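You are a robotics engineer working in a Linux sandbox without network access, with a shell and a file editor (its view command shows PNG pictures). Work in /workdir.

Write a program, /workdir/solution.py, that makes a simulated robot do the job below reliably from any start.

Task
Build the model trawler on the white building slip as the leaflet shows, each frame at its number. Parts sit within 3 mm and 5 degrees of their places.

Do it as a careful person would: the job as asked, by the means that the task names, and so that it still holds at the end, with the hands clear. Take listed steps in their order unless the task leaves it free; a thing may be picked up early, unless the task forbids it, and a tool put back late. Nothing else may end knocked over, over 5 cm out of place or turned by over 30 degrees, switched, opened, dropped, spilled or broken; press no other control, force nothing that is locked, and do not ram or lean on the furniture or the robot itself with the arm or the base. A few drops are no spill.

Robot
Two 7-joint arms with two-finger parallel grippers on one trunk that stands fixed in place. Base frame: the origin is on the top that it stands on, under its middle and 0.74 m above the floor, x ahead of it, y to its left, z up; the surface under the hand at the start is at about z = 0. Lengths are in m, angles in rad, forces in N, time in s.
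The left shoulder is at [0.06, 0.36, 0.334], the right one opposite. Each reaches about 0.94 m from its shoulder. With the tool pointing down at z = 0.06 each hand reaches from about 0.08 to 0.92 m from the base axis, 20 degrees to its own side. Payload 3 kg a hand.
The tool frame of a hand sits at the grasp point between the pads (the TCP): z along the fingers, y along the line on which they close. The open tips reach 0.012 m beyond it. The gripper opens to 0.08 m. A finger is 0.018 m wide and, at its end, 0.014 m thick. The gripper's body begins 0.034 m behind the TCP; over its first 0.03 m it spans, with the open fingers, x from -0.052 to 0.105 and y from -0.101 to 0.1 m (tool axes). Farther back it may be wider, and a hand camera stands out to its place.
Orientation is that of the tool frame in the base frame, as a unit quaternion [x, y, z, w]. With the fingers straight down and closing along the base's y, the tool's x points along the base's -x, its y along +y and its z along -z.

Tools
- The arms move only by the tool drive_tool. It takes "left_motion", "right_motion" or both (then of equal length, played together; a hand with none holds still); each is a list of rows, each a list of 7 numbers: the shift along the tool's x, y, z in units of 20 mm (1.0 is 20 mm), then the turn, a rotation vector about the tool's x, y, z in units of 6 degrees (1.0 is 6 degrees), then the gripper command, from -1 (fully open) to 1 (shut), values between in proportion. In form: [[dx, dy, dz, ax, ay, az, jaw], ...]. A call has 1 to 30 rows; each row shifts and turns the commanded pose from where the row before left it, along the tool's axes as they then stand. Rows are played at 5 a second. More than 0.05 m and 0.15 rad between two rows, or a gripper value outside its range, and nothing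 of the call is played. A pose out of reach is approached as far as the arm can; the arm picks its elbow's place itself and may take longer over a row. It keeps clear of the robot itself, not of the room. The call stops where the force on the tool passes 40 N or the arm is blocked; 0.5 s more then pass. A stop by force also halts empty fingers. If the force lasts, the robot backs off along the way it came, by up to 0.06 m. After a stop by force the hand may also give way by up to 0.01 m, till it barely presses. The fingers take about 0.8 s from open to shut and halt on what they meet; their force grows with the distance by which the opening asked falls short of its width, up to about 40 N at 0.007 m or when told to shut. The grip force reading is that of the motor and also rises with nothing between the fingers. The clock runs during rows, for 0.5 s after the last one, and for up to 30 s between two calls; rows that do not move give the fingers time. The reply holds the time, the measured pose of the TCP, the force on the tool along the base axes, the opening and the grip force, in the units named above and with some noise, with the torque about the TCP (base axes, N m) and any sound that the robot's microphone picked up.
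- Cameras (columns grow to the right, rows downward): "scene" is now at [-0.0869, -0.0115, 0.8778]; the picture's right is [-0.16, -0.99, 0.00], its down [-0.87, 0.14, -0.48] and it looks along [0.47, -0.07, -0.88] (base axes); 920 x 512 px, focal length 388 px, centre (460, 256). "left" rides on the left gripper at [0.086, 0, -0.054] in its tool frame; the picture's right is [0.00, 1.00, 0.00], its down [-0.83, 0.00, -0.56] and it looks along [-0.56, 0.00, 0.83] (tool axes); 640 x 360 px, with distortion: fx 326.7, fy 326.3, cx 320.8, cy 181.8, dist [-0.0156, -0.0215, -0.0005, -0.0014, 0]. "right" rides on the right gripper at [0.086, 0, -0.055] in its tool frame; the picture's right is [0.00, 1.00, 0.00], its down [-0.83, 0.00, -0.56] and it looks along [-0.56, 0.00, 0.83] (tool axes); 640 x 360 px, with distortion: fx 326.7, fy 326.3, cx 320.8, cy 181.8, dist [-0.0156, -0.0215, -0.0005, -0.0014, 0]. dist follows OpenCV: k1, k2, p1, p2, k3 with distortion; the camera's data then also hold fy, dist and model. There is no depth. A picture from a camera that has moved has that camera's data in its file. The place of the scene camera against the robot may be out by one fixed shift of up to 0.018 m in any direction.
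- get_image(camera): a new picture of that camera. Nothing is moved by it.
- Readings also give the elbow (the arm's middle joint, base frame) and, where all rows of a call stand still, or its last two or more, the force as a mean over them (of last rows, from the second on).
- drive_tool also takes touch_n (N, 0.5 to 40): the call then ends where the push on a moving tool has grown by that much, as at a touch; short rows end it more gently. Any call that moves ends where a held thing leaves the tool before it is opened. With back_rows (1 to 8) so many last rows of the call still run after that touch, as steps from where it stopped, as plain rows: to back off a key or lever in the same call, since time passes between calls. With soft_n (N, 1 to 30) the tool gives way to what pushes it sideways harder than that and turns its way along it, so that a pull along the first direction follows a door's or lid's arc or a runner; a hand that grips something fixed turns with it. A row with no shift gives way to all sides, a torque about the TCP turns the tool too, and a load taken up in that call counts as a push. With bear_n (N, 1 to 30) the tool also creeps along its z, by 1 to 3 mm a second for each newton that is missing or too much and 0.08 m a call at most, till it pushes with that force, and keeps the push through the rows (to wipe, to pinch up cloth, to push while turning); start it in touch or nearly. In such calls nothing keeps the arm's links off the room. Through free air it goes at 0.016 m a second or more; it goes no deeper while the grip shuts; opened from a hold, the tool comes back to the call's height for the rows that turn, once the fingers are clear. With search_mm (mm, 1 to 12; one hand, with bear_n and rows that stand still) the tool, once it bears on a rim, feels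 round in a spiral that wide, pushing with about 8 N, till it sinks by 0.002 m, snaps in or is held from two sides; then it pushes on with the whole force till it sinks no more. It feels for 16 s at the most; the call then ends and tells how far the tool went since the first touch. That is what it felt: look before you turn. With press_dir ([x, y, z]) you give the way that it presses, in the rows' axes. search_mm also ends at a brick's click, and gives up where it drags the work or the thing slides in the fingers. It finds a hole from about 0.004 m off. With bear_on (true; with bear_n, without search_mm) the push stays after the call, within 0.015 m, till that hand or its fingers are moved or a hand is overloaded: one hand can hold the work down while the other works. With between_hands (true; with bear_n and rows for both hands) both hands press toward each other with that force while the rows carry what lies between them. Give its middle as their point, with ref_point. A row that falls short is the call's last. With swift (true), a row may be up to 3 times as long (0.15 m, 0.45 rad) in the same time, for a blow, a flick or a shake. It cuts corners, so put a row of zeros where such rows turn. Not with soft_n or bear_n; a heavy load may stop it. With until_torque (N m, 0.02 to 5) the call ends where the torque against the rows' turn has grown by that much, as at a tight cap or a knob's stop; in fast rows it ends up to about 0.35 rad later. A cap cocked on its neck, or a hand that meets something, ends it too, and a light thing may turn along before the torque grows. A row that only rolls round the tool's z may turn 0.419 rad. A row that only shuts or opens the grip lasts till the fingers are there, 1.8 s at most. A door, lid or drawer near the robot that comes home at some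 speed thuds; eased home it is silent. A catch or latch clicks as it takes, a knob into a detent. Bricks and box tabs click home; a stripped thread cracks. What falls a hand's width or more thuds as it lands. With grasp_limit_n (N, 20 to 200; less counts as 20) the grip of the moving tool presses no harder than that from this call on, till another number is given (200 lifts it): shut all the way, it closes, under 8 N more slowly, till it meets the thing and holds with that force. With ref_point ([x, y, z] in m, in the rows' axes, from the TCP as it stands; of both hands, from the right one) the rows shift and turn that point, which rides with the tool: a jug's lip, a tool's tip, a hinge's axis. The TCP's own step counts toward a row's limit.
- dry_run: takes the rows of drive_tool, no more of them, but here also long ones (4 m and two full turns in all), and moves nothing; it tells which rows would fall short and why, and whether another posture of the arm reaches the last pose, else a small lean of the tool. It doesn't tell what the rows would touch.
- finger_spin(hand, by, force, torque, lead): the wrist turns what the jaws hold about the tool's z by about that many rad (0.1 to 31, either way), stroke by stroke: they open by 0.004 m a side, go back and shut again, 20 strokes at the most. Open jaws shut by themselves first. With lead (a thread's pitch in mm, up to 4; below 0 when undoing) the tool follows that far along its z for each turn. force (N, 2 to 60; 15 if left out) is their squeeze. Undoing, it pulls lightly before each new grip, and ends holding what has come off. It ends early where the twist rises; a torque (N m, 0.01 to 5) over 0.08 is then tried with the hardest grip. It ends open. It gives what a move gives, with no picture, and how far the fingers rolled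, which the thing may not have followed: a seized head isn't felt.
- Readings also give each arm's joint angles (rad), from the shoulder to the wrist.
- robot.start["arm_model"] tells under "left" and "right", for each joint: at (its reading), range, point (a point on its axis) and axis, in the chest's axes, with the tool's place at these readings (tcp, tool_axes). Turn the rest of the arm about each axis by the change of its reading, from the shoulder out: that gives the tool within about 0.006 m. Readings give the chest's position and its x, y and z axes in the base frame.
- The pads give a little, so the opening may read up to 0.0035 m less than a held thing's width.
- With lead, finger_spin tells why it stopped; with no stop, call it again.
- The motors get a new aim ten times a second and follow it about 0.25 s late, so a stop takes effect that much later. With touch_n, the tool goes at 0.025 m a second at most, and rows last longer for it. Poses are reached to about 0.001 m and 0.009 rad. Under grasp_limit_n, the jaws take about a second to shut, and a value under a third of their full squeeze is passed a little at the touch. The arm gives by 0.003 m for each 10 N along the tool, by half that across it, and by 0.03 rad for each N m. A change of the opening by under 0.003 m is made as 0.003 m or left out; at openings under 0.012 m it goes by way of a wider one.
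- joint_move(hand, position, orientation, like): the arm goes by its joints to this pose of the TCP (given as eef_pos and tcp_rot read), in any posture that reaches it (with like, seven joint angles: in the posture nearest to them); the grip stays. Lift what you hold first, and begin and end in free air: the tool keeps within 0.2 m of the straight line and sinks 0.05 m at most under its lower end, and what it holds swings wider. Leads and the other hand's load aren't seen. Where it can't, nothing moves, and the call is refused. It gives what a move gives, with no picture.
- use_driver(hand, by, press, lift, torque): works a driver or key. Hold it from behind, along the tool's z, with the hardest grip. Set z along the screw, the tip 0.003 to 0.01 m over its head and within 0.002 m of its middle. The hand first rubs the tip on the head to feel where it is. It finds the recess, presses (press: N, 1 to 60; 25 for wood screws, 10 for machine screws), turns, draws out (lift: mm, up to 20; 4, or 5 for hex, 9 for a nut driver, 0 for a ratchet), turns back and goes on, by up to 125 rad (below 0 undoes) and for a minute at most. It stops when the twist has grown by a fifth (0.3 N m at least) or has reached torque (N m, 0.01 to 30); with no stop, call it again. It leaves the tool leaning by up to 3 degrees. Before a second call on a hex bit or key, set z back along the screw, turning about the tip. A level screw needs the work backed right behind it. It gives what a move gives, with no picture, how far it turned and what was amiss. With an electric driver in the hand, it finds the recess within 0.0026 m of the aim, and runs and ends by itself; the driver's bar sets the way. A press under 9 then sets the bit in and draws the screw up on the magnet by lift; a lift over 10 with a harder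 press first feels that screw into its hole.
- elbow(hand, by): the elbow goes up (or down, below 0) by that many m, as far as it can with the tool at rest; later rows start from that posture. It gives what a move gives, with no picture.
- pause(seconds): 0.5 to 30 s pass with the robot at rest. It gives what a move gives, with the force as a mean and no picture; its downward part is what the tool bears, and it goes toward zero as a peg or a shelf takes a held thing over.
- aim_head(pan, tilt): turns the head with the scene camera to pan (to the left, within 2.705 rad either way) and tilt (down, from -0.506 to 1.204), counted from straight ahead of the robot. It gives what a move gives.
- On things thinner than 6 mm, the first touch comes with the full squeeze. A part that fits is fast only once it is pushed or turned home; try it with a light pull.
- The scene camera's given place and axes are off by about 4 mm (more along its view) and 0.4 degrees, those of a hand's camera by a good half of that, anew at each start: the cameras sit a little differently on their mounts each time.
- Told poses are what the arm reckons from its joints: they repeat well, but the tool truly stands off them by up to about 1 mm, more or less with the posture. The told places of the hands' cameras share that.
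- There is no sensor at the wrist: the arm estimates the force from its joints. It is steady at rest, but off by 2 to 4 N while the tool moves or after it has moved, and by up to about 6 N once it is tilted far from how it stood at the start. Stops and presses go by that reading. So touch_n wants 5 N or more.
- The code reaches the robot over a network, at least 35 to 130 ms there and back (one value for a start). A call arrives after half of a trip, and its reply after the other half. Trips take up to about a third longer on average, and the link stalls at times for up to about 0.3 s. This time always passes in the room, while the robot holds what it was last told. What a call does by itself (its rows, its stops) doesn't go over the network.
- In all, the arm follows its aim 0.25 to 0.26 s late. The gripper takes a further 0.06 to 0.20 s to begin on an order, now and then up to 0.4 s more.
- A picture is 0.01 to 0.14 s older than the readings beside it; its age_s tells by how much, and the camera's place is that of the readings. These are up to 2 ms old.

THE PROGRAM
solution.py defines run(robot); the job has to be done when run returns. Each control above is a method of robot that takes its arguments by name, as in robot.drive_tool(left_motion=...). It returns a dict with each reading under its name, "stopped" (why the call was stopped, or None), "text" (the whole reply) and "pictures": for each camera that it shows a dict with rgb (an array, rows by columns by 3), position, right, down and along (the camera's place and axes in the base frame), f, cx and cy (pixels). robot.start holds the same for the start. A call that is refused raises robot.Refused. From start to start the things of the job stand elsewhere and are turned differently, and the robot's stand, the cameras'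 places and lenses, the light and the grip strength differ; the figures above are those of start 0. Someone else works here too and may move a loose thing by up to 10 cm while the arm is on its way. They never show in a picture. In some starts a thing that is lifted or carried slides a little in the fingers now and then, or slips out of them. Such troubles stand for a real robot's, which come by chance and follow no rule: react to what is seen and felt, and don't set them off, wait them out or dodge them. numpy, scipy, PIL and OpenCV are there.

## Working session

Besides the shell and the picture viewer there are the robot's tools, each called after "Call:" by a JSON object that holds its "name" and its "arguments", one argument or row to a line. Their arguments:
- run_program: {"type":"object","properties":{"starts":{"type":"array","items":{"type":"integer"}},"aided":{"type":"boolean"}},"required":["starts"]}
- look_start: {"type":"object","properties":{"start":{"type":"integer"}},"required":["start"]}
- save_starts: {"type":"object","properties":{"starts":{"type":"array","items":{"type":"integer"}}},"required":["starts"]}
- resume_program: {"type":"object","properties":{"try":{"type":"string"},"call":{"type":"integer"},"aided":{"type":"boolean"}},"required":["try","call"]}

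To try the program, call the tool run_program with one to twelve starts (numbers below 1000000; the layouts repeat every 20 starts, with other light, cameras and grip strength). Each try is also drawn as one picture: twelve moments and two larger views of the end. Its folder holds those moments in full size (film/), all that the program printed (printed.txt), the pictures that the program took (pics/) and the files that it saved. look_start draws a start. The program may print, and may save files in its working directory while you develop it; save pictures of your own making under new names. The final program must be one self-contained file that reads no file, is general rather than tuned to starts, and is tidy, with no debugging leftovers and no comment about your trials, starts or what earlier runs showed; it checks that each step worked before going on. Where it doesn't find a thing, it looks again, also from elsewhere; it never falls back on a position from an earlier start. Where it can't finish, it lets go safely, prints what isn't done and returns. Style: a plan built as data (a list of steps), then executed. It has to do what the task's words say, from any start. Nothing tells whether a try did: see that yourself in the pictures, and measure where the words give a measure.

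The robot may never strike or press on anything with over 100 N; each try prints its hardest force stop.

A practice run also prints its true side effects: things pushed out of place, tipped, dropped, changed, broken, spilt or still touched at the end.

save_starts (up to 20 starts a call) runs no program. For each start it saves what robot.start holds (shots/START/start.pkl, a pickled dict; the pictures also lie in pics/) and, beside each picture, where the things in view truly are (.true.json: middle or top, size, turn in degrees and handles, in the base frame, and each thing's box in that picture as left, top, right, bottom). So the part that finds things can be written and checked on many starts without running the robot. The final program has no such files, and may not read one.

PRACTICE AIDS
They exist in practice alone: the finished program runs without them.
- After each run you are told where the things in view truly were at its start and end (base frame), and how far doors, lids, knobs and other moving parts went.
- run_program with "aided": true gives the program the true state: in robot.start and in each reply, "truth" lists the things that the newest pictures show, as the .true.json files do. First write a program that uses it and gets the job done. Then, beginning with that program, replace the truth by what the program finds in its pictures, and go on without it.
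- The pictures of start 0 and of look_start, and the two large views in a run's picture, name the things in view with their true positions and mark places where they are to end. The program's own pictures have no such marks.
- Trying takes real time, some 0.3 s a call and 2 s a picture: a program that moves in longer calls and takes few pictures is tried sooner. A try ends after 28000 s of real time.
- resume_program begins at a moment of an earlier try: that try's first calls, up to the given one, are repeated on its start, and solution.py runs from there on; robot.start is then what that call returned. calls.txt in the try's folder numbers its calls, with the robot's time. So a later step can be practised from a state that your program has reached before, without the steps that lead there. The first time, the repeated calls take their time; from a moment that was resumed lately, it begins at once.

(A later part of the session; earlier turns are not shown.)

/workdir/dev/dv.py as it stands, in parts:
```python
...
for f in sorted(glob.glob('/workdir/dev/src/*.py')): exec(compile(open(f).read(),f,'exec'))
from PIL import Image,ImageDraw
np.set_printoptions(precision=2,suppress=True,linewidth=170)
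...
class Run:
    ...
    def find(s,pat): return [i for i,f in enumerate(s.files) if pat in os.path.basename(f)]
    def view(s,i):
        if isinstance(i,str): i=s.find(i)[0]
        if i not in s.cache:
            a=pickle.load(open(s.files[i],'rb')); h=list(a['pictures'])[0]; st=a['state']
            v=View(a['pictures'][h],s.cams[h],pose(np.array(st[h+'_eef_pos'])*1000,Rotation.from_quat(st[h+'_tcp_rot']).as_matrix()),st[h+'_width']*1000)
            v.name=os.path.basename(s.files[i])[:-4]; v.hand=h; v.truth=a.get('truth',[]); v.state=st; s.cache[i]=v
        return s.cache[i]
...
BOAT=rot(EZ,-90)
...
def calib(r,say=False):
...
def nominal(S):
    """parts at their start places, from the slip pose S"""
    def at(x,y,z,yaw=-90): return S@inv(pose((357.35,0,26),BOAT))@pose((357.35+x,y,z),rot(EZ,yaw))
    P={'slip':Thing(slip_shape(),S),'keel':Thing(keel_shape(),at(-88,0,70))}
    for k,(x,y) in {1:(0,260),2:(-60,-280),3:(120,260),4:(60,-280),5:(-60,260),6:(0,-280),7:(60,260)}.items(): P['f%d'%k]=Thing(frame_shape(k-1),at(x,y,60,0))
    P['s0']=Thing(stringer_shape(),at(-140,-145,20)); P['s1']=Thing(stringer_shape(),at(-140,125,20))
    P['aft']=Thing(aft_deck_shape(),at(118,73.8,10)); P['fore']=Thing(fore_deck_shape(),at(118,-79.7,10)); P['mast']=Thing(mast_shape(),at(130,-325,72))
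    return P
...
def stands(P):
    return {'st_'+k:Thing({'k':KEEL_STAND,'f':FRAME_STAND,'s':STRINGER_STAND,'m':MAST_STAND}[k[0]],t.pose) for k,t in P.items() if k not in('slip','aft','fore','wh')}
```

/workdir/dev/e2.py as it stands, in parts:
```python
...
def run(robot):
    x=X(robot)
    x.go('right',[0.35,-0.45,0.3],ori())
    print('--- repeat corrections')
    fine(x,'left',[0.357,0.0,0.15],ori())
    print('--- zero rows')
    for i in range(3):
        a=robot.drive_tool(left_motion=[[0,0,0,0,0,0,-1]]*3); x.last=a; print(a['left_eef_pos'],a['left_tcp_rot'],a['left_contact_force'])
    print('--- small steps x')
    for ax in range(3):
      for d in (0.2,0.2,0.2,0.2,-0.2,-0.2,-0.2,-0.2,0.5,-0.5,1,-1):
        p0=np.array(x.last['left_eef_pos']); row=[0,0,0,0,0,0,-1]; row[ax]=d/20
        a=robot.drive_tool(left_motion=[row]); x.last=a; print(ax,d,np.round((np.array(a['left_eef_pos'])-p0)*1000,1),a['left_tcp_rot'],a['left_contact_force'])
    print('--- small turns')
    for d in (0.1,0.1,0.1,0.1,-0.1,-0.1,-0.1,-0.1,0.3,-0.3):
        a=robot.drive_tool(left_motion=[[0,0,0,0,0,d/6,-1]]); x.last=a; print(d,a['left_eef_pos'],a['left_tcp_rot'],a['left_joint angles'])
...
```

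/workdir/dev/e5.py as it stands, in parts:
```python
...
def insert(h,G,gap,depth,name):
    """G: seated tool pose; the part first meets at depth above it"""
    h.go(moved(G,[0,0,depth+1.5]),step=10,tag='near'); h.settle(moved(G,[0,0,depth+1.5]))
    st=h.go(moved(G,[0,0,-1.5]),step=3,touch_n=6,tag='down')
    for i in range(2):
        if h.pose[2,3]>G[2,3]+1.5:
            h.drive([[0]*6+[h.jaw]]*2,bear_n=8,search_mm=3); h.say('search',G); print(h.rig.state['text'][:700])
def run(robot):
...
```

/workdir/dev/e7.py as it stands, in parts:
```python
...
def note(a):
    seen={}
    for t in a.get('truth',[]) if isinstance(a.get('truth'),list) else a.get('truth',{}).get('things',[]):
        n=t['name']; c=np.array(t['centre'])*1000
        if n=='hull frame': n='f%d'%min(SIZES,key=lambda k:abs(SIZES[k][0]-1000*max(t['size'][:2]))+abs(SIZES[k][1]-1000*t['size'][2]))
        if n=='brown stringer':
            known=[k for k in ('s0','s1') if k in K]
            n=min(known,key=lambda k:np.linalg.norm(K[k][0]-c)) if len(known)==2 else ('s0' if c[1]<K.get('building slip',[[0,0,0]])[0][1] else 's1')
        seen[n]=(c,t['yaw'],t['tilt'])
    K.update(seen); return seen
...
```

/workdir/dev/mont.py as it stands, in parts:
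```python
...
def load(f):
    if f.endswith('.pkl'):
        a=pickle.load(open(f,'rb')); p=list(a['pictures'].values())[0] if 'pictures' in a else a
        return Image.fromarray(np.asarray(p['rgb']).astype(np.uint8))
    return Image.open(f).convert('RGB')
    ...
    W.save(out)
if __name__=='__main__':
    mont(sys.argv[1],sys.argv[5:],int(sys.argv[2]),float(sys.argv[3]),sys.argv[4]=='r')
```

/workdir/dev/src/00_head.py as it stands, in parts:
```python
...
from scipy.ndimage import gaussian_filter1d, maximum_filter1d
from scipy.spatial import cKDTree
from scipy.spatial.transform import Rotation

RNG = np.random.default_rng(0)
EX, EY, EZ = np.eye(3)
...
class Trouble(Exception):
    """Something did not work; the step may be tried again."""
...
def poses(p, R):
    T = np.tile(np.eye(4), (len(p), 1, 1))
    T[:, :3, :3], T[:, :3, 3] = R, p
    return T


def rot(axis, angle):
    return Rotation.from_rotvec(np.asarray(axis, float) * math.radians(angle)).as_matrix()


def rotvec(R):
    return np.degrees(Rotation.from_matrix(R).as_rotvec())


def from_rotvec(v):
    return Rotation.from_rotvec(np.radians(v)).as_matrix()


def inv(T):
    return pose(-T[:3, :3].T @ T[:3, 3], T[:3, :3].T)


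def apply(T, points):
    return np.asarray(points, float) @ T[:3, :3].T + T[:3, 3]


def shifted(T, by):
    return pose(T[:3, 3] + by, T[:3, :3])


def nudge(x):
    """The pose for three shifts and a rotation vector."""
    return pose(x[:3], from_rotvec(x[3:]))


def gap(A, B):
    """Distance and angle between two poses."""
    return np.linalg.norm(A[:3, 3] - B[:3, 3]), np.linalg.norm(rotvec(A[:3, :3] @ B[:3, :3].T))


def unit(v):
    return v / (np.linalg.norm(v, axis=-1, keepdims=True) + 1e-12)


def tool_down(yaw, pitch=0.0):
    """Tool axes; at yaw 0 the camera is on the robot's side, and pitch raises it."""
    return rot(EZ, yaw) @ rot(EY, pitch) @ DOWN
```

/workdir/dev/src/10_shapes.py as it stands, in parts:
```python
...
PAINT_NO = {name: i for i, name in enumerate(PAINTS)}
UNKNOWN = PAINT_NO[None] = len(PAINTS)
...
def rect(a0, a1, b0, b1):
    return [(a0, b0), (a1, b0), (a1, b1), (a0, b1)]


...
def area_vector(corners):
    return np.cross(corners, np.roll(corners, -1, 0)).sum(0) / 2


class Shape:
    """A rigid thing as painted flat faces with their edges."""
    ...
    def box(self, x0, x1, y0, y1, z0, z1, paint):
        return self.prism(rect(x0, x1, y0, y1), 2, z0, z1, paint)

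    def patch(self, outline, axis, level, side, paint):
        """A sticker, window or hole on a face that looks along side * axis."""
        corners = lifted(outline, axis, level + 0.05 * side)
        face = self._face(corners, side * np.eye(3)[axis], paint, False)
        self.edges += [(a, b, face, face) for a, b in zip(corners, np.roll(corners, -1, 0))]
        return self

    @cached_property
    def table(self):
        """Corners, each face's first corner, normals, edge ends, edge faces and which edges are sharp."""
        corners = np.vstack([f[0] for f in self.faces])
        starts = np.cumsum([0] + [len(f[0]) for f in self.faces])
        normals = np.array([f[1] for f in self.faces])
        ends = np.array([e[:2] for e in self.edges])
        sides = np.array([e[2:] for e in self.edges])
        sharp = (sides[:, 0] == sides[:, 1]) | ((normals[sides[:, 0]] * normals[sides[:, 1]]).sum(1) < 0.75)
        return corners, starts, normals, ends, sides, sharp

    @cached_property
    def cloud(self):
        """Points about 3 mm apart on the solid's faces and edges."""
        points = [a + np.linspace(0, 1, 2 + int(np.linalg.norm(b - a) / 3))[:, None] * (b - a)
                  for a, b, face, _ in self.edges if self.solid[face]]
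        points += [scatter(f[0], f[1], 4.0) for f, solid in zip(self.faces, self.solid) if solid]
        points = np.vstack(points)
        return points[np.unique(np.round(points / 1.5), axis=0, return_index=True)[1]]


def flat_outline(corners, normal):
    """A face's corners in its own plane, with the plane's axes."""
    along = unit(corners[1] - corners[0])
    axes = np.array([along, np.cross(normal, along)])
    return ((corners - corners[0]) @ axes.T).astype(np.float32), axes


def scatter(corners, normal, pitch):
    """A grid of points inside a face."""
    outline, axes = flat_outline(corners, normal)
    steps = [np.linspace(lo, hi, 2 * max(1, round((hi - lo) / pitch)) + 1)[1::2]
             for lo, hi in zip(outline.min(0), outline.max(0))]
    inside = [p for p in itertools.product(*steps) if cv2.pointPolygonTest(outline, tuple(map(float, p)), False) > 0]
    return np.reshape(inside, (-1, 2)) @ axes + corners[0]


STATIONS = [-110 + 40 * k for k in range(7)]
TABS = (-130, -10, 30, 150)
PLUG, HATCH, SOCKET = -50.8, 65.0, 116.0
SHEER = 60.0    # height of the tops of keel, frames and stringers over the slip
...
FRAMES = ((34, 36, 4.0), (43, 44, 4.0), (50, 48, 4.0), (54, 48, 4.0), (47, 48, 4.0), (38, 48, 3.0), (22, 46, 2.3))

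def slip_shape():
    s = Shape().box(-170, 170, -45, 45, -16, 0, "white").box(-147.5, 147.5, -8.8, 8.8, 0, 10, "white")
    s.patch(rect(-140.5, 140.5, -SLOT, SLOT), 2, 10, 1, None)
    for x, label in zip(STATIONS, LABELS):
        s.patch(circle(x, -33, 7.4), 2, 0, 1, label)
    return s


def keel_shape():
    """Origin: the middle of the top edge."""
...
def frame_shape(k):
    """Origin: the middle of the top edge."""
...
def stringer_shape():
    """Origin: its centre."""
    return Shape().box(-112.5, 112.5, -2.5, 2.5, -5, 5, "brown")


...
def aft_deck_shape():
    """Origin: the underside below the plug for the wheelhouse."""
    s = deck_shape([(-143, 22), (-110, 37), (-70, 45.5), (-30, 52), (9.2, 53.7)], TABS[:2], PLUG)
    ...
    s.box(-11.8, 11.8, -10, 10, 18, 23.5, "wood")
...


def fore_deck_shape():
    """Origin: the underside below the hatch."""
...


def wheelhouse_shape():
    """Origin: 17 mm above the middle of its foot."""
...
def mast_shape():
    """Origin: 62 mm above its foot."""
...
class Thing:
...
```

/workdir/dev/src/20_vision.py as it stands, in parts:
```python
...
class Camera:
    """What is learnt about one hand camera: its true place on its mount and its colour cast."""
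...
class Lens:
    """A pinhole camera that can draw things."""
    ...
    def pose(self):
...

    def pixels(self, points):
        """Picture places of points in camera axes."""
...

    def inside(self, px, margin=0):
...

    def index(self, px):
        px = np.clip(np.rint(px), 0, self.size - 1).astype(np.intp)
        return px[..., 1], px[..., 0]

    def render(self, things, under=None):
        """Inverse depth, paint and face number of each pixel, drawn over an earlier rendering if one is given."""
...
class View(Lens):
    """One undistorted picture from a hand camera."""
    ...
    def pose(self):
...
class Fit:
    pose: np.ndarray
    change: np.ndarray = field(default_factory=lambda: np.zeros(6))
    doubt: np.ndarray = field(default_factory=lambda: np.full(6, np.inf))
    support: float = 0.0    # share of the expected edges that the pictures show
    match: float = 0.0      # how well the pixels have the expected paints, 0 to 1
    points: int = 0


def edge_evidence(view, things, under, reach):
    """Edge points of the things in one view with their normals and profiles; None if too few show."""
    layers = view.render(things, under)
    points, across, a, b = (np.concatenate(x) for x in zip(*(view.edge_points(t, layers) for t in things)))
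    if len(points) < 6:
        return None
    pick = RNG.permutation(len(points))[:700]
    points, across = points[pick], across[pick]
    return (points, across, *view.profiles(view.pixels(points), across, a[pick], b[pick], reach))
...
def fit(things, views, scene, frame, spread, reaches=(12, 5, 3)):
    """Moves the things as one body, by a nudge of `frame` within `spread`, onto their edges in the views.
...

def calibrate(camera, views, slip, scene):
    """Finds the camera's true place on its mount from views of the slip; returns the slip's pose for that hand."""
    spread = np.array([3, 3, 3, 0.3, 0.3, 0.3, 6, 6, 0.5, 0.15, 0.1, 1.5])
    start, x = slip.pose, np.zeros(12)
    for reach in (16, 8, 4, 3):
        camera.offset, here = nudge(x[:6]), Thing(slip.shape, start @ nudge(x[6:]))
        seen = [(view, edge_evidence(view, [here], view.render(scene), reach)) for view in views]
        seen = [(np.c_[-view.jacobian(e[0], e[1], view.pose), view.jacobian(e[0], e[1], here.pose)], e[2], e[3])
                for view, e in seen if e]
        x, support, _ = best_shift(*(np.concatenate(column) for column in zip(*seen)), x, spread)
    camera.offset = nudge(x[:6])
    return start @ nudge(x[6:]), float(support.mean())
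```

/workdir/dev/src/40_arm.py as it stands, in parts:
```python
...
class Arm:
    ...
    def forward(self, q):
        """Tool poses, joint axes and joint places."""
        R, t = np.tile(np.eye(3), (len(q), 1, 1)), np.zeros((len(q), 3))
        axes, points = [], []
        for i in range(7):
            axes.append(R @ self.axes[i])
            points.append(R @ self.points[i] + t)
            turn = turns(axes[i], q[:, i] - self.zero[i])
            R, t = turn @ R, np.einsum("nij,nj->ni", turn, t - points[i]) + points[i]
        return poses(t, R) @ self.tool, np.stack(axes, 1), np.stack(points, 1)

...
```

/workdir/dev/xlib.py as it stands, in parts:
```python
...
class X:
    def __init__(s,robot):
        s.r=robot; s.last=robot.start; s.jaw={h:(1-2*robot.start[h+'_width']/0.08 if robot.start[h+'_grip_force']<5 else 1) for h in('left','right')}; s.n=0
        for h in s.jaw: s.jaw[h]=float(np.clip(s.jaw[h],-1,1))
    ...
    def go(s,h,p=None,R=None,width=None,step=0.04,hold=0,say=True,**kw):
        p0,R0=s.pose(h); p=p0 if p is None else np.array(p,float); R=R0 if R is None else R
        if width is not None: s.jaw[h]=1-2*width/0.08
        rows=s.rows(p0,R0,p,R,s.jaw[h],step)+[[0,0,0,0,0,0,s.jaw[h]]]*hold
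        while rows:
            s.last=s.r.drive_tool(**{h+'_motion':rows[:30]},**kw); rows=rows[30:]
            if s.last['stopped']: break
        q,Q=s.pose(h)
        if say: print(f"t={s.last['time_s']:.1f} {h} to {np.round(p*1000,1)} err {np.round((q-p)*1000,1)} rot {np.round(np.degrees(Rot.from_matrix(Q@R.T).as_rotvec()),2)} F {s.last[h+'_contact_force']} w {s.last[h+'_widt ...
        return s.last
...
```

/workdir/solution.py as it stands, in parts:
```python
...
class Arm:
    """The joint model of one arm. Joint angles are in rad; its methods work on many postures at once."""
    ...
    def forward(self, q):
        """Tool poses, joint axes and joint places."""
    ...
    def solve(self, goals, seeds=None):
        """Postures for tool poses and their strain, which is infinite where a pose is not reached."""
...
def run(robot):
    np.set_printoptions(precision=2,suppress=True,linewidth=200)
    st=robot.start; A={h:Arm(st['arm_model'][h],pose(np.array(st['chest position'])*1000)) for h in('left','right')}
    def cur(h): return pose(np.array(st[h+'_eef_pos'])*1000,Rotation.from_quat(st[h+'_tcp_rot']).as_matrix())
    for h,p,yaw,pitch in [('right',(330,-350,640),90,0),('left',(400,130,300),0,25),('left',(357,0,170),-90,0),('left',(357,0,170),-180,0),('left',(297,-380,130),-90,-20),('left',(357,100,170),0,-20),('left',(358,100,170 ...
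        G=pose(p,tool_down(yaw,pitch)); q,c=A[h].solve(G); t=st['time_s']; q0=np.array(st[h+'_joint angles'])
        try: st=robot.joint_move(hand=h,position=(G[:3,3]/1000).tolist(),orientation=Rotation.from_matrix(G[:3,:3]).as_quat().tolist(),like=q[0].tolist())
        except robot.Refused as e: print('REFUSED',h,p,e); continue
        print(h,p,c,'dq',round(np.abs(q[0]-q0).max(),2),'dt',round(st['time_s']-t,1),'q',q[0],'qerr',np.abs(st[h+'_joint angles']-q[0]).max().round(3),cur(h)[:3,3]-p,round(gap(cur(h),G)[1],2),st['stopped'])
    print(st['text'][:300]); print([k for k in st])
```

View /workdir/dev/a.png

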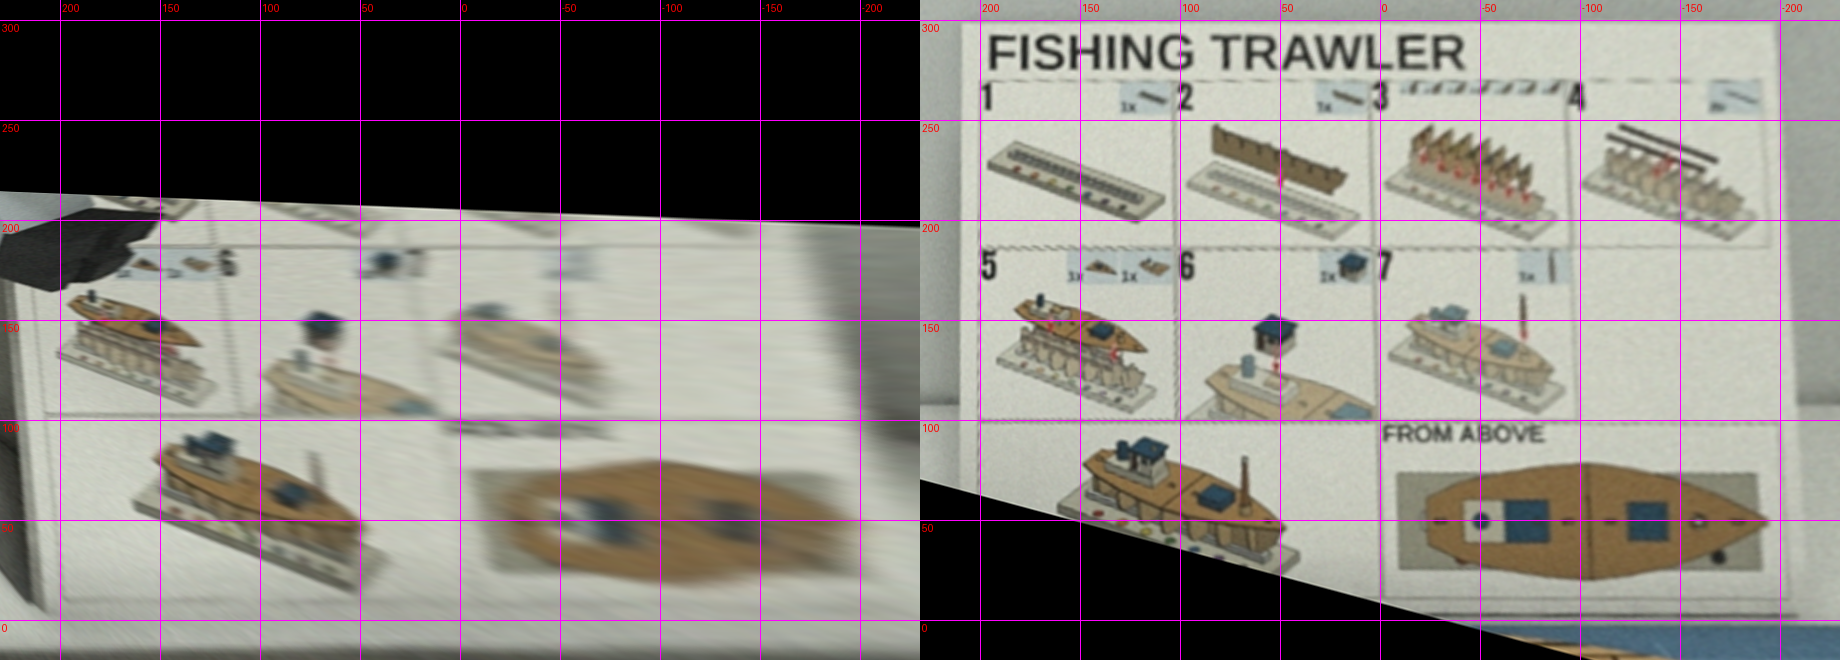

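```bash
cd /workdir/dev; python3 - <<'EOF'
s=open('src/10_shapes.py').read()
a=s.index('    @cached_property\n    def cloud'); b=s.index('STATIONS = ')
s=s[:a]+'''    @cached_property
    def outline(self):
        """Points along the solid's edges."""
        points = np.vstack([a + np.linspace(0, 1, 2 + int(np.linalg.norm(b - a) / 6))[:, None] * (b - a)
                            for a, b, face, _ in self.edges if self.solid[face]])
        return points[np.unique(np.round(points / 4), axis=0, return_index=True)[1]]

    @cached_property
    def middle(self):
        return (self.outline.min(0) + self.outline.max(0)) / 2

    @cached_property
    def radius(self):
        return np.linalg.norm(self.outline - self.middle, axis=1).max()

    @cached_property
    def dabs(self):
        """Sample points of the painted surface with normals, paints and weights; small faces and rare paints count more."""
        rows = []
        for i, (corners, normal, paint) in enumerate(self.faces):
            area = np.linalg.norm(area_vector(corners))
            if paint == UNKNOWN or area < 1:
                continue
            points = grid_over(corners, normal)
            points = points[lies_on(points, corners, normal)]
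            share = area / max(len(points), 1)
            for j, (other, other_normal, _) in enumerate(self.faces):
                if j != i and self.solid[i] and abs(normal @ other_normal) > 0.999:
                    points = points[~lies_on(points, other, other_normal)]
            rows += [(*p, *normal, paint, share, share / math.sqrt(max(area, 100))) for p in points]
        rows = np.array(rows)
        paints, areas, chances = rows[:, 6].astype(int), rows[:, 7], rows[:, 8]
        chances /= np.sqrt(np.bincount(paints, chances))[paints]
        weights = areas / chances / np.sqrt(np.bincount(paints, areas))[paints]
        pick = np.searchsorted(np.cumsum(chances) / chances.sum(), (np.arange(180) + 0.5) / 180)
        return rows[pick, :3], rows[pick, 3:6], paints[pick], weights[pick] / weights[pick].sum()


def flat_outline(corners, normal):
    """A face's corners in its own plane, with the plane's axes."""
    along = unit(corners[1] - corners[0])
    axes = np.array([along, np.cross(normal, along)])
    return ((corners - corners[0]) @ axes.T).astype(np.float32), axes


def grid_over(corners, normal, count=233):
    """Evenly spread points over the rectangle around a face."""
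    outline, axes = flat_outline(corners, normal)
    shares = np.c_[(np.arange(count) + 0.5) / count, np.arange(count) * 0.618034 % 1]
    return (outline.min(0) + shares * np.ptp(outline, axis=0)) @ axes + corners[0]


def lies_on(points, corners, normal):
    outline, axes = flat_outline(corners, normal)
    on = np.abs((points - corners[0]) @ normal) < 0.2
    on[on] = [cv2.pointPolygonTest(outline, p, False) > 0 for p in ((points[on] - corners[0]) @ axes.T).tolist()]
    return on


'''+s[b:]
s=s.replace('''def slip_shape():''','''def board_shape():
    return Shape().box(-380, 380, -180, 180, -10, 0, None).patch(rect(-380, 380, -180, 180), 2, 0, 1, "mat")


def leaflet_shape():
    """The sheet, facing -x, with its two large pictures of the boat. Origin: the middle of its foot."""
    s = Shape().box(0, 3, -210, 210, 0, 300, None)
    s.patch([(-24, 38), (-24, 62), (-45, 71), (-104, 79), (-150, 70), (-196, 50), (-150, 29), (-104, 21), (-45, 28)],
            0, 0, -1, "deck")
    s.patch([(148, 77), (135, 85), (95, 77), (60, 58), (48, 46), (75, 47), (135, 68)], 0, 0, -1, "deck")
    return s.patch(rect(-85, -63, 39, 61), 0, -0.1, -1, "navy").patch(rect(-145, -124, 40, 60), 0, -0.1, -1, "navy")


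def slip_shape():''')
s=s.replace("if j != i and self.solid[i] and abs","if j != i and (self.solid[i] or j > i and not self.solid[j]) and abs")
open('src/10_shapes.py','w').write(s)
EOF
cat > src/30_search.py <<'EOF'
# ------------------------------------------------------------------ search

class Evidence:
    """How much better than the known scene each of a shape's paints explains the pixels of one view."""

    def __init__(self, view, shape, scene):
        self.view, self.shape = view, shape
        self.nearness, paints, faces = view.render(scene)
        misfit = view.misfit
        known = np.where(paints == UNKNOWN, 0, np.take_along_axis(misfit, paints[None].astype(np.intp), 0)[0])
        bare = np.minimum(misfit[PAINT_NO["white"]], misfit[PAINT_NO["black"]] + 1)
        self.paints, self.layer = np.unique(shape.dabs[2], return_inverse=True)
        gains = np.clip((np.where(faces > 0, known, bare).astype(np.float32) - misfit[self.paints]) / 3, -1, 1)
        self.sharp = np.minimum(gains, np.maximum(1.3 - misfit[self.paints].astype(np.float32) / 3, -1))
        self.gains = self.sharp

    def blur(self, px):
        self.gains = np.array([cv2.GaussianBlur(g, (0, 0), px) for g in self.sharp])

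    def score(self, guesses):
        points, normals, _, weights = self.shape.dabs
        T = np.float32(inv(self.view.pose) @ guesses)
        x, y, z = (T[:, k, :3] @ np.float32(points.T) + T[:, k, 3:] for k in range(3))
        facing = -(np.einsum("ni,nij->nj", T[:, :3, 3], T[:, :3, :3]) @ np.float32(normals.T)
                   + np.float32((points * normals).sum(1))) / np.sqrt(x * x + y * y + z * z)
        z = np.maximum(z, NEAR)
        (fx, fy), (cx, cy), (width, height) = self.view.focal.tolist(), self.view.centre.tolist(), self.view.size
        column, row = (x / z * fx + cx + 0.5).astype(np.int32), (y / z * fy + cy + 0.5).astype(np.int32)
        shown = (facing > 0) & (column > 0) & (column < width) & (row > 0) & (row < height)
        cell = (row * width + column) * shown
        shown &= self.nearness.ravel()[cell] * (z - 4) < 1
        return (self.gains.ravel()[cell + self.layer * width * height] * facing * shown) @ weights

    def guesses(self, count, rests, floors):
        """Poses that put a point of the shape on a pixel of its paint."""
        points, normals, _, _ = self.shape.dabs
        eye = self.view.pose[:3, 3]
        found = []
        for layer, gain in enumerate(self.sharp):
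            blobs = cv2.connectedComponents(np.uint8(gain > 0.4))[1]
            rows, columns = np.nonzero(blobs)
            if len(rows) < 4:
                continue
            sizes = np.bincount(blobs[rows, columns])[blobs[rows, columns]]
            chances = np.minimum(sizes / 30, np.sqrt(30 / sizes))
            n = 2 * count // len(self.sharp)
            pick = RNG.choice(len(rows), n, p=chances / chances.sum())
            rays = np.c_[(np.c_[columns[pick], rows[pick]] - self.view.centre) / self.view.focal, np.ones(n)]
            rays = rays @ self.view.pose[:3, :3].T
            tilts = RNG.normal(size=(n, 3)) * 14 * (RNG.random((n, 1)) < (0.3 if len(rests) > 1 else 0))
            R = from_rotvec(tilts) @ from_rotvec(RNG.uniform(0, 360, (n, 1)) * EZ) @ RNG.choice(rests, n)
            dab = RNG.choice(np.flatnonzero(self.layer == layer), n)
            anchors = np.einsum("nij,nj->ni", R, points[dab])
            heights = RNG.choice(floors, n) + anchors[:, 2] - (R[:, 2] @ self.shape.table[0].T).min(1)
            places = eye + rays * ((heights - eye[2]) / np.minimum(rays[:, 2], -0.05))[:, None] - anchors
            found.append(poses(places, R)[np.einsum("nij,nj,ni->n", R, normals[dab], rays) < 0])
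        return found


def apart(shape, A, B):
    """How far the shape's points lie from one pose (or many) to another, at most."""
    points = np.c_[shape.dabs[0][::9], np.ones(20)]
    return np.linalg.norm((A - B) @ points.T, axis=-2).max(-1)


def distinct(shape, guesses, scores, count, spacing):
    """The best guesses that lie apart from one another."""
    order, kept = np.argsort(-scores)[:1500], []
    while len(order) and len(kept) < count:
        kept.append(order[0])
        order = order[apart(shape, guesses[order], guesses[order[0]]) > spacing]
    return guesses[kept], scores[kept]


def varied(shape, guesses, count, stride, level):
    """For each guess, itself and random neighbours about `stride` away; most of them stay level."""
    base = np.repeat(guesses, count, 0)
    n = len(base)
    step = RNG.normal(size=(n, 6)) * RNG.uniform(0.2, 1.2, (n, 1)) * stride * (RNG.random((n, 6)) < 0.6)
    step[::count] = 0
    extents = np.ptp(shape.outline, axis=0) / 2
    R = base[:, :3, :3]
    shift = np.einsum("nij,nj->ni", R, step[:, :3] * np.sqrt(np.maximum(extents / 25, 1)))
    turn = np.einsum("nij,nj->ni", R, np.degrees(step[:, 3:]) / np.maximum(np.sqrt(extents @ extents - extents ** 2), 12))
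    flat = RNG.random(n) < (1 if level else 0.5)
    shift[flat, 2], turn[flat, :2] = 0, 0
    turned = from_rotvec(turn) @ R
    return poses(base[:, :3, 3] + shift + (R - turned) @ shape.middle, turned)


def search(shape, views, scene, rests, floors, allowed=None):
    """Likely poses of the shape with their scores, the best first.

    It lies in one of the `rests`, turned any way, with its lowest point at one of the heights `floors`.
    """
    evidence = [Evidence(view, shape, scene) for view in views]
    seeds = [g for e in evidence for g in e.guesses(9000 // len(views), rests, floors)]
    guesses = np.concatenate(seeds + [np.zeros((0, 4, 4))])
    if allowed:
        guesses = guesses[allowed(guesses[:, :3, 3])]
    if not len(guesses):
        return []

    def score(guesses):
        sunk = np.maximum(min(floors) - 3 - (guesses[:, 2, :3] @ shape.dabs[0][::4].T).min(1) - guesses[:, 2, 3], 0)
        return sum(e.score(guesses) for e in evidence) - 0.02 * sunk

    quarter_turns = [pose(shape.middle, rot(EZ, a)) @ pose(-shape.middle) for a in (90, 180, 270)]
    for blur, count, stride in ((2.5, 48, 5), (1.5, 16, 3), (0.7, 8, 1.5)):
        for e in evidence:
            e.blur(blur)
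        guesses, scores = distinct(shape, guesses, score(guesses), count, 2 * stride + 3)
        guesses = np.concatenate([guesses, guesses[0] @ quarter_turns])
        for _ in range(6):
            brood = varied(shape, guesses, 900 // len(guesses), stride, len(rests) == 1).reshape(len(guesses), -1, 4, 4)
            scores = score(brood.reshape(-1, 4, 4)).reshape(brood.shape[:2])
            guesses, scores = brood[np.arange(len(brood)), scores.argmax(1)], scores.max(1)
    return list(zip(*distinct(shape, guesses, scores, 5, 6)))


EOF
cat >> dv.py <<'EOF'
import json
def true_wh(n):
    t=[t for c in('scene','right','left') for t in json.load(open(f'/workdir/shots/{n%20}/pics/000_{c}.true.json'))['things'] if 'wheelhouse' in t['name']]
    return t[0] if t else None
def say(T): return f"{T[:3,3].round(1)} yaw {math.degrees(math.atan2(T[1,0],T[0,0])):.1f} tilt {math.degrees(math.acos(min(1,T[2,2]))):.1f}"
def err(shape,A,B): return cKDTree(apply(A,shape.table[0])).query(apply(B,shape.table[0]))[0].max()
EOF
cat > u13.py <<'EOF'
from dv import *
I=np.eye(3); X=lambda a:rot(EX,a); Y=lambda a:rot(EY,a)
for rn in sys.argv[1:]:
    r=calib(Run(rn)); vs=[r.view(i) for i in r.find('_over')]; P=nominal(r.slip['left']); S=stands(P); scene=[]
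    P['board']=Thing(board_shape(),shifted(P['slip'].pose,(0,-10,-16))); P['leaf']=Thing(leaflet_shape(),pose((548,r.yc,0),Y(28))); P['wh']=Thing(wheelhouse_shape(),pose())
    print(rn,true_wh(int(rn.split('start')[1])))
    for k,rests,fl in [('board',[I],[0]),('slip',[I],[10]),('leaf',[Y(28)],[0]),('aft',[I,I],[10]),('fore',[I,I],[10]),('keel',[I,I,X(90),X(-90)],[10]),('s0',[I,X(90)],[15,10]),('s1',[I,X(90)],[15,10]),('mast',[I,X(90)],[10,10,0])]+[('f%d'%k,[I,Y(90)],[10,60-FRAMES[k-1][1]]) for k in (4,3,5,2,6,1,7)]+[('wh',[I,I,I,X(86),X(-86),Y(86),Y(-86),X(180)],[0,10])]:
        t=time.time(); c=search(P[k].shape,vs,scene,rests,fl); t1=time.time()-t
        if not c: print(k,'none'); continue
        fs=[fit([Thing(P[k].shape,T)],vs,scene,T,(3,3,2,3,3,3),(6,3)) for T,s in c[:3]]
        print(k,f'{t1:.1f}s',say(fs[0].pose),' | '.join(f'{s:.2f} e{err(P[k].shape,T,P[k].pose):.0f}>{err(P[k].shape,f.pose,P[k].pose):.1f} s{f.support:.2f} m{f.match:.2f}' for (T,s),f in zip(c,fs)))
        scene.append(Thing(P[k].shape,fs[0].pose))
        if 'st_'+k in S: scene.append(Thing(S['st_'+k].shape,fs[0].pose))
EOF
export OMP_NUM_THREADS=1 OPENBLAS_NUM_THREADS=1; python3 u13.py 009_start13 > o1 2>&1 & python3 u13.py 009_start9; wait; cat o1
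```

```text
009_start9 {'name': 'trawler wheelhouse', 'centre': [0.366, -0.275, 0.029], 'size': [0.042, 0.04, 0.038], 'yaw': -169.0, 'tilt': 0, 'foot_top_z': [0.01, 0.048], 'box': [573, 160, 600, 189]}
board 0.9s [357.1  81.7  10. ] yaw -84.2 tilt 1.3 0.74 e48>46.4 s0.12 m0.62 | 0.74 e29>23.7 s0.43 m0.64 | 0.74 e10>1.4 s0.90 m0.66
slip 0.7s [357.   99.5  26.1] yaw -90.0 tilt 0.5 1.01 e1>0.6 s0.90 m0.82 | 0.79 e12>0.7 s0.90 m0.82 | 0.13 e78>75.7 s0.38 m0.12
leaf 0.7s [415.   88.2   2.1] yaw 9.4 tilt 26.9 0.54 e169>176.7 s0.40 m0.45 | 0.28 e42>39.2 s0.50 m0.36 | 0.27 e173>174.7 s0.35 m0.24
aft 0.6s [523.6  22.2  46. ] yaw 23.5 tilt 15.7 0.04 e205>202.6 s0.72 m0.98 | 0.02 e164>165.0 s0.85 m0.98 | 0.02 e161>158.0 s0.60 m0.77
fore 0.5s [492.  -18.8  37.6] yaw -73.4 tilt 14.6 0.04 e63>60.0 s0.58 m0.68 | 0.02 e112>112.0 s0.23 m0.59 | 0.02 e111>113.8 s0.33 m0.54
keel 0.6s [268.7  78.3  68. ] yaw 90.0 tilt 0.8 0.23 e26>26.2 s0.65 m0.92 | 0.22 e29>24.3 s0.62 m0.91 | 0.22 e3>1.3 s0.77 m0.93
s0 0.4s [216.2 -47.9  15.4] yaw -90.2 tilt 7.7 0.47 e6>7.0 s0.91 m0.92 | 0.46 e270>270.2 s0.45 m0.66 | 0.46 e7>7.5 s0.75 m0.92
s1 0.4s [216.9 224.3  17.1] yaw 91.0 tilt 77.4 0.47 e11>9.8 s0.29 m0.66 | 0.46 e6>5.5 s0.64 m0.80 | 0.45 e3>1.1 s0.68 m0.83
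mast 0.6s [ 487.1 -226.5   70.6] yaw 110.5 tilt 0.7 0.24 e3>2.2 s0.38 m0.68 | 0.23 e2>2.0 s0.36 m0.68 | 0.23 e4>2.1 s0.39 m0.69
f4 0.5s [ 417.6 -180.9   60.1] yaw 179.3 tilt 0.5 0.39 e2>1.0 s0.71 m0.88 | 0.38 e7>5.7 s0.67 m0.88 | 0.37 e1>1.6 s0.70 m0.88
f3 0.5s [477.1 360.   60.3] yaw -179.6 tilt 0.6 0.27 e2>0.9 s0.75 m0.86 | 0.27 e2>1.7 s0.76 m0.85 | 0.27 e7>1.4 s0.73 m0.86
f5 0.5s [296.6 360.   59.8] yaw -179.8 tilt 0.8 0.16 e4>1.0 s0.65 m0.76 | 0.16 e3>1.3 s0.64 m0.75 | 0.16 e4>2.0 s0.67 m0.76
f2 0.4s [ 296.7 -181.    56.7] yaw 179.8 tilt 5.8 0.22 e8>7.8 s0.52 m0.75 | 0.21 e2>0.9 s0.53 m0.78 | 0.21 e3>4.5 s0.48 m0.76
f6 0.4s [ 357.2 -180.9   59.2] yaw -1.0 tilt 2.4 0.23 e4>2.8 s0.54 m0.77 | 0.22 e6>4.4 s0.48 m0.77 | 0.22 e5>4.2 s0.53 m0.78
f1 0.5s [356.9 359.6  60.9] yaw -0.2 tilt 0.7 0.17 e2>1.1 s0.60 m0.71 | 0.16 e3>1.9 s0.58 m0.72 | 0.06 e433>436.1 s0.57 m0.82
f7 0.4s [417.8 367.4  57.3] yaw -3.5 tilt 19.0 0.16 e11>10.3 s0.43 m0.47 | 0.14 e3>1.9 s0.56 m0.48 | 0.14 e11>9.5 s0.46 m0.46
wh 0.5s [ 367.1 -284.    28.5] yaw -169.8 tilt 23.3 0.22 e461>461.1 s0.41 m0.55 | 0.20 e460>458.7 s0.65 m0.57 | 0.18 e647>645.3 s0.14 m0.22
009_start13 {'name': 'trawler wheelhouse', 'centre': [0.477, -0.506, 0.025], 'size': [0.042, 0.04, 0.038], 'yaw': 148.0, 'tilt': 16, 'foot_top_z': [-0.001, 0.051], 'box': [609, 191, 636, 218]}
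board 0.9s [ 342.2 -110.6    9.7] yaw -91.5 tilt 3.8 0.72 e27>27.9 s0.37 m0.65 | 0.72 e12>0.8 s0.96 m0.66 | 0.72 e65>67.9 s0.17 m0.64
slip 0.6s [357.  -99.8  26.1] yaw -90.0 tilt 0.7 0.99 e0>1.0 s0.94 m0.83 | 0.15 e52>49.7 s0.17 m0.23 | 0.12 e78>75.3 s0.38 m0.12
leaf 0.5s [ 414.7 -115.8    1.1] yaw 10.2 tilt 28.5 0.45 e175>170.7 s0.46 m0.40 | 0.36 e39>36.3 s0.60 m0.54 | 0.36 e47>39.1 s0.65 m0.56
aft 0.5s [ 473.6 -167.    20.4] yaw 90.8 tilt 8.9 0.11 e175>177.4 s0.65 m0.33 | 0.10 e181>180.8 s0.00 m0.00 | 0.09 e188>187.7 s0.00 m0.00
fore 0.4s [ 483.2 -172.5   26.8] yaw -91.7 tilt 10.0 0.07 e35>31.6 s0.79 m0.93 | 0.07 e77>78.5 s0.74 m0.92 | 0.06 e55>54.5 s0.60 m0.94
keel 0.5s [ 268.9 -120.2   70.1] yaw 90.0 tilt 0.2 0.23 e26>28.2 s0.72 m0.89 | 0.22 e2>0.8 s0.81 m0.91 | 0.19 e58>56.7 s0.50 m0.84
s0 0.4s [216.1  24.7  15.4] yaw -90.5 tilt 6.3 0.47 e268>269.8 s0.59 m0.75 | 0.46 e270>270.6 s0.62 m0.70 | 0.45 e275>274.7 s0.53 m0.62
s1 0.3s [ 216.2 -245.4   16.1] yaw -89.5 tilt 4.0 0.41 e273>270.2 s0.64 m0.78 | 0.40 e272>270.1 s0.62 m0.71 | 0.39 e271>270.1 s0.66 m0.79
mast 0.5s [ 487.5 -424.3   69.8] yaw -93.4 tilt 2.0 0.19 e4>3.6 s0.69 m0.77 | 0.17 e2>1.5 s0.72 m0.78 | 0.17 e5>2.1 s0.66 m0.78
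f4 0.4s [ 417.6 -379.7   60.5] yaw 180.0 tilt 0.5 0.28 e1>1.0 s0.84 m0.91 | 0.27 e8>4.3 s0.83 m0.89 | 0.27 e1>1.0 s0.83 m0.91
f3 0.4s [477.2 159.8  61. ] yaw 0.6 tilt 1.5 0.42 e2>2.1 s0.74 m0.86 | 0.41 e3>2.0 s0.73 m0.87 | 0.40 e7>5.7 s0.68 m0.87
f5 0.4s [297.1 160.1  61. ] yaw 179.6 tilt 0.4 0.20 e4>1.4 s0.56 m0.76 | 0.19 e1>1.5 s0.56 m0.77 | 0.17 e8>6.8 s0.57 m0.76
f2 0.5s [ 297.5 -380.1   60.4] yaw 0.1 tilt 0.4 0.21 e2>0.8 s0.70 m0.83 | 0.21 e1>0.7 s0.70 m0.83 | 0.20 e9>5.1 s0.67 m0.81
f6 0.5s [ 357.5 -379.9   60.6] yaw 0.3 tilt 0.6 0.17 e3>0.9 s0.69 m0.80 | 0.16 e2>1.1 s0.72 m0.78 | 0.07 e190>191.4 s0.48 m0.40
f1 0.5s [356.8 160.2  61. ] yaw 179.7 tilt 1.3 0.23 e3>1.8 s0.60 m0.71 | 0.22 e3>1.9 s0.58 m0.71 | 0.22 e8>6.7 s0.50 m0.68
f7 0.5s [416.6 160.2  60.8] yaw 0.1 tilt 0.8 0.21 e2>1.4 s0.51 m0.47 | 0.20 e1>1.5 s0.50 m0.47 | 0.03 e412>411.4 s0.34 m0.71
wh 0.6s [ 530.2 -409.4   19. ] yaw 168.5 tilt 83.4 0.11 e673>673.2 s0.16 m0.81 | 0.08 e682>682.6 s0.28 m0.74 | 0.07 e691>692.4 s0.31 m0.68
```

```bash
cd /workdir/dev; python3 - <<'EOF'
s=open('src/00_head.py').read()
s=s.replace('''def apply(T, points):
    return np.asarray(points, float) @ T[:3, :3].T + T[:3, 3]


def shifted(T, by):
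    return pose(T[:3, 3] + by, T[:3, :3])
''','''def apply(T, points):
    return np.asarray(points, float) @ T[:3, :3].T + T[:3, 3]


def apply_each(many, points):
    return points @ many[:, :3, :3].transpose(0, 2, 1) + many[:, None, :3, 3]


def shifted(T, by):
    T = T.copy()
    T[..., :3, 3] += by
    return T


def turned(T, R, about):
    return pose(about, R) @ pose(-about) @ T


def turn_onto(a, b):
    """The least rotation that takes one direction into another."""
    return Rotation.align_vectors([b], [a])[0].as_matrix()


def wrap(angle):
    return (angle + 180) % 360 - 180
''')
s=s.replace("from scipy.spatial import cKDTree\n","")
open('src/00_head.py','w').write(s)
EOF
sed -i 's/^from PIL import Image,ImageDraw/from PIL import Image,ImageDraw\nfrom scipy.spatial import cKDTree/' dv.py
cat >> src/30_search.py <<'EOF'
def fit_one(shape, start, views, scene, spread, reaches=(12, 5, 3), axes=np.eye(3)):
    """Fits one shape by a nudge about its middle, along the given axes."""
    frame = pose(apply(start, shape.middle), axes)
    result = fit([Thing(shape, start)], views, scene, frame, spread, reaches)
    result.pose = result.pose @ inv(frame) @ start
    return result


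def settled(shape, T, rests, floors):
    """The pose laid square in the nearest rest, and on the nearest floor if that is close."""
    up = max((T[:3, :3] @ rest[2] for rest in rests), key=lambda v: v[2])
    T = turned(T, turn_onto(up, EZ), apply(T, shape.middle))
    drop = min(apply(T, shape.outline)[:, 2].min() - np.array(floors), key=abs)
    return shifted(T, -drop * EZ) if abs(drop) < 7 else T


def identify(shape, views, scene, rests, floors, allowed=None):
    """Fits of the shape to its likely places in the views, the best first."""
    guesses = search(shape, views, scene, rests, floors, allowed)
    slack = max(3.0, shape.radius / 30)
    ranked = []
    for guess, score in guesses:
        if score < 0.4 * guesses[0][1] or score <= 0:
            break
        near = [v for v in views if v.shows(shape, guess)]
        best = fit_one(shape, settled(shape, guess, rests, floors), near, scene, (slack, slack, 0.4, 0.3, 0.3, 4))
        best.square = True
        if len(rests) > 1:
            free = fit_one(shape, guess, near, scene, (slack, slack, 3, 5, 5, 5))
            best = max(best, free, key=lambda f: f.merit)
        ranked.append((best.merit * math.sqrt(score), best))
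    return [best for _, best in sorted(ranked, key=lambda entry: -entry[0])]


EOF
python3 - <<'EOF'
s=open('/workdir/dev/src/20_vision.py').read()
s=s.replace('''    points: int = 0
''','''    points: int = 0
    square: bool = False    # it was taken to lie flat in one of its rests

    @property
    def merit(self):
        return (self.support + 0.06 * self.square) * math.sqrt(self.match)

    @property
    def sound(self):
        return self.support > 0.42 and self.match > 0.4 and self.points >= 30
''')
s=s.replace('''    def index(self, px):''','''    def shows(self, shape, T):
        return self.inside(self.pixels(apply(inv(self.pose) @ T, shape.outline))).mean() > 0.15

    def index(self, px):''')
open('/workdir/dev/src/20_vision.py','w').write(s)
EOF
cat > src/50_hand.py <<'EOF'
# ------------------------------------------------------------------ motion

def shell(xs, ys, zs, pitch):
    """Points on a box (tool axes): all over its end at zs[0], and rings at the other levels."""
    x, y = np.meshgrid(*(np.linspace(a, b, 1 + math.ceil((b - a) / pitch)) for a, b in (xs, ys)))
    rim = np.isin(x, xs) | np.isin(y, ys)
    return np.vstack([np.c_[x[m], y[m], np.full(m.sum(), z)] for z, m in zip(zs, [rim | True] + [rim] * len(zs))])


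FINGER_POINTS = np.vstack([shell((-9, 9), (0, 14), (12.5, 6, 0), 4), shell((-10, 10), (1, 19), (-8,), 5),
                           shell((-11, 11), (1, 27), (-20,), 5)])
BODY_POINTS = np.vstack([shell((-22, 22), (-102, 102), (-34,), 11), shell((-31, 31), (-102, 102), (-50, -75, -100), 13),
                         shell((-52, -30), (-17, 17), (-44, -83), 11), shell((72, 108), (-14, 14), (-48, -82), 10),
                         shell((30, 72), (-14, 14), (-55,), 10), shell((-45, 45), (-45, 45), (-120, -160, -200), 23)])
LENS_PLACE, LENS_AXIS = np.array([86, 0, -54]), unit(np.array([-0.56, 0, 0.83]))
WIDE_OPEN = 80.0
HEADROOM = 18.0     # kept under the hand and its load before they travel


def finger_points(opening):
    one = FINGER_POINTS + opening / 2 * EY
    return np.vstack([one, one * (1, -1, 1)])


class Relief(Lens):
    """The heights of the known things, one pixel a mm, and the bounds of the free room."""

    FAR = 1e6

    def __init__(self, things, bounds, floor=0.0):
        super().__init__(pose((400, 0, self.FAR), np.diag([1.0, -1, -1])), (self.FAR,) * 2, (500, 850), (1000, 1700))
        nearness = self.render(things)[0]
        self.grown = {0: np.maximum(self.FAR - 1 / np.maximum(nearness, 1e-9), floor)}
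        self.bounds = bounds

    def heights(self, points, margin=0):
        if margin not in self.grown:
            self.grown[margin] = cv2.dilate(self.grown[0], np.ones((2 * margin + 1,) * 2, np.uint8))
        return self.grown[margin][self.index((points[..., :2] - self.told[:2, 3]) * (1, -1) + self.centre)]

    def room(self, points, margin=0):
        """How far each set of points could sink before it meets something that is within the margin sideways."""
        return (points[..., 2] - self.heights(points, margin)).min(-1)

    def room_aside(self, points):
        low, high = self.bounds
        return np.minimum(points[..., :2] - low, high - points[..., :2]).min((-1, -2))

    def room_for_arm(self, tools, joints):
        """The least distance of gripper, wrist and elbow from the bounds, the things and the robot's own feet.

        What hangs above the work is never seen, so the arm may only rise high close to the robot.
        """
        body, elbow, wrist = apply_each(tools, BODY_POINTS[::3]), joints[:, 3:4], joints[:, 5:]
        overhead = np.maximum(665 - wrist[..., 2], 395 - wrist[..., 0]).min(1)
        feet = np.linalg.norm(np.abs(body[..., :2]) - np.abs(joints[:, :1, :2]), axis=2).min(1) - 110
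        return np.min([self.room_aside(body), self.room_aside(elbow) - 100, self.room_aside(wrist) - 60,
                       self.room(wrist, 50) - 70, overhead, feet], axis=0)


class Lost(Trouble):
    """The held part left the fingers."""


class Rig:
    """The robot with its latest readings."""

    def __init__(self, robot):
        self.robot, self.readings = robot, robot.start
        self.hands = [Hand(self, "left", 1), Hand(self, "right", -1)]

    def call(self, control, **arguments):
        try:
            self.readings = getattr(self.robot, control)(**arguments)
        except self.robot.Refused as refusal:
            raise Trouble(f"{control} was refused: {refusal}") from refusal
        return self.readings["stopped"]


class Hand:
    def __init__(self, rig, name, side):
        self.rig, self.name, self.side = rig, name, side
        start = rig.readings
        chest = pose(np.array(start["chest position"]) * 1000, np.array(start["chest axes"]).T)
        self.arm, self.camera = Arm(start["arm_model"][name], chest), Camera()
        self.home = pose(self.arm.shoulder + (270, -10 * side, 305), tool_down(-90 * side))
        self.aim, self.asked = self.pose, WIDE_OPEN
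        self.load = self.held = self.width = None   # the held part, its pose in tool axes, its thickness

    @property
    def other(self):
        return next(hand for hand in self.rig.hands if hand is not self)

    def reading(self, key):
        return np.array(self.rig.readings[f"{self.name}_{key}"], float)

    @property
    def pose(self):
        return pose(self.reading("eef_pos") * 1000, Rotation.from_quat(self.reading("tcp_rot")).as_matrix())

    @property
    def opening(self):
        return float(self.reading("width")) * 1000

    @property
    def at_home(self):
        return gap(self.pose, self.home)[0] < 20

    @property
    def points(self):
        """Gripper and load in tool axes."""
        load = [apply(self.held, self.load.shape.outline)] if self.load else []
        return np.vstack([BODY_POINTS, finger_points(self.opening)[::2]] + load)

    def _arrived(self, goal, stopped, may_stop):
        distance, angle = gap(self.pose, goal)
        short = bool(stopped) or distance > 4 or angle > 3
        self.aim = self.pose if short else goal
        if self.load:
            self.load.pose = self.pose @ self.held
            if self.opening < 0.5 * self.width or "left the tool" in str(stopped):
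                self.load.sure = False
                part, self.load = self.load, None
                raise Lost(f"the {part.name} slipped out of the fingers")
        if short and not may_stop:
            raise Trouble(f"the {self.name} hand did not arrive: {stopped or 'it fell short'}")
        return not short

    def _drive(self, rows, **feel):
        rows = [[*map(float, row), 1 - self.asked / 40] for row in rows]
        return self.rig.call("drive_tool", **{f"{self.name}_motion": rows}, **feel)

    def glide(self, *legs, touch=None):
        """Moves in straight legs, each a goal and a pace in mm a row; tells whether it arrived."""
        rows, here = [], self.aim
        for goal, pace in legs:
            shift, turn = goal[:3, 3] - here[:3, 3], rotvec(here[:3, :3].T @ goal[:3, :3])
            count = math.ceil(max(np.linalg.norm(shift) / pace, np.linalg.norm(turn) / min(pace / 2, 6), 1))
            count = min(count, 30 // len(legs))
            rows += [np.r_[shift @ here[:3, :3] @ from_rotvec(turn * i / count) / 20, turn / 6] / count
                     for i in range(count)]
            here = goal
        return self._arrived(here, self._drive(rows, **({"touch_n": touch} if touch else {})), touch)

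    def feel_around(self, width, direction):
        """Presses lightly along the direction and spirals till the load sinks."""
        stopped = self._drive(np.zeros((2, 6)), bear_n=6, search_mm=width,
                              press_dir=(direction @ self.aim[:3, :3]).tolist())
        self._arrived(self.pose, stopped, True)

    def grip(self, *openings):
        for self.asked in openings:
            if self._drive(np.zeros((1, 6))):
                self.aim = self.pose

    def clearance(self, postures, relief):
        tools, _, joints = self.arm.forward(postures)
        return np.minimum(relief.room(apply_each(tools, self.points), 8), relief.room_for_arm(tools, joints))

    def _routes(self, start, end):
        """Lists of postures that lead from start to end, the most direct first."""
        yield [end]
        ends = self.arm.forward(np.array([start, end]))[0][:, :3, 3]
        detours = sorted(itertools.product((0, 40, 90, 150, 220), (0, -50, -110)), key=lambda d: d[0] - d[1])
        for (rise, back), shares in itertools.product(detours, ([0.5], [0.25, 0.75], [0, 0.5, 1])):
            shares = np.array(shares)[:, None]
            seeds = start + shares * (end - start)
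            stops = self.arm.forward(seeds)[0]
            places = ends[0] + shares * (ends[1] - ends[0]) + (back, 0, rise)
            outward = (places - self.arm.shoulder) * (1, 1, 0)
            stops[:, :3, 3] = places + unit(outward) * np.maximum(315 - np.linalg.norm(outward, axis=1), 0)[:, None]
            postures, strain = self.arm.solve(stops, seeds)
            if np.isfinite(strain).all():
                yield [*postures, end]

    def rise_clear(self, relief):
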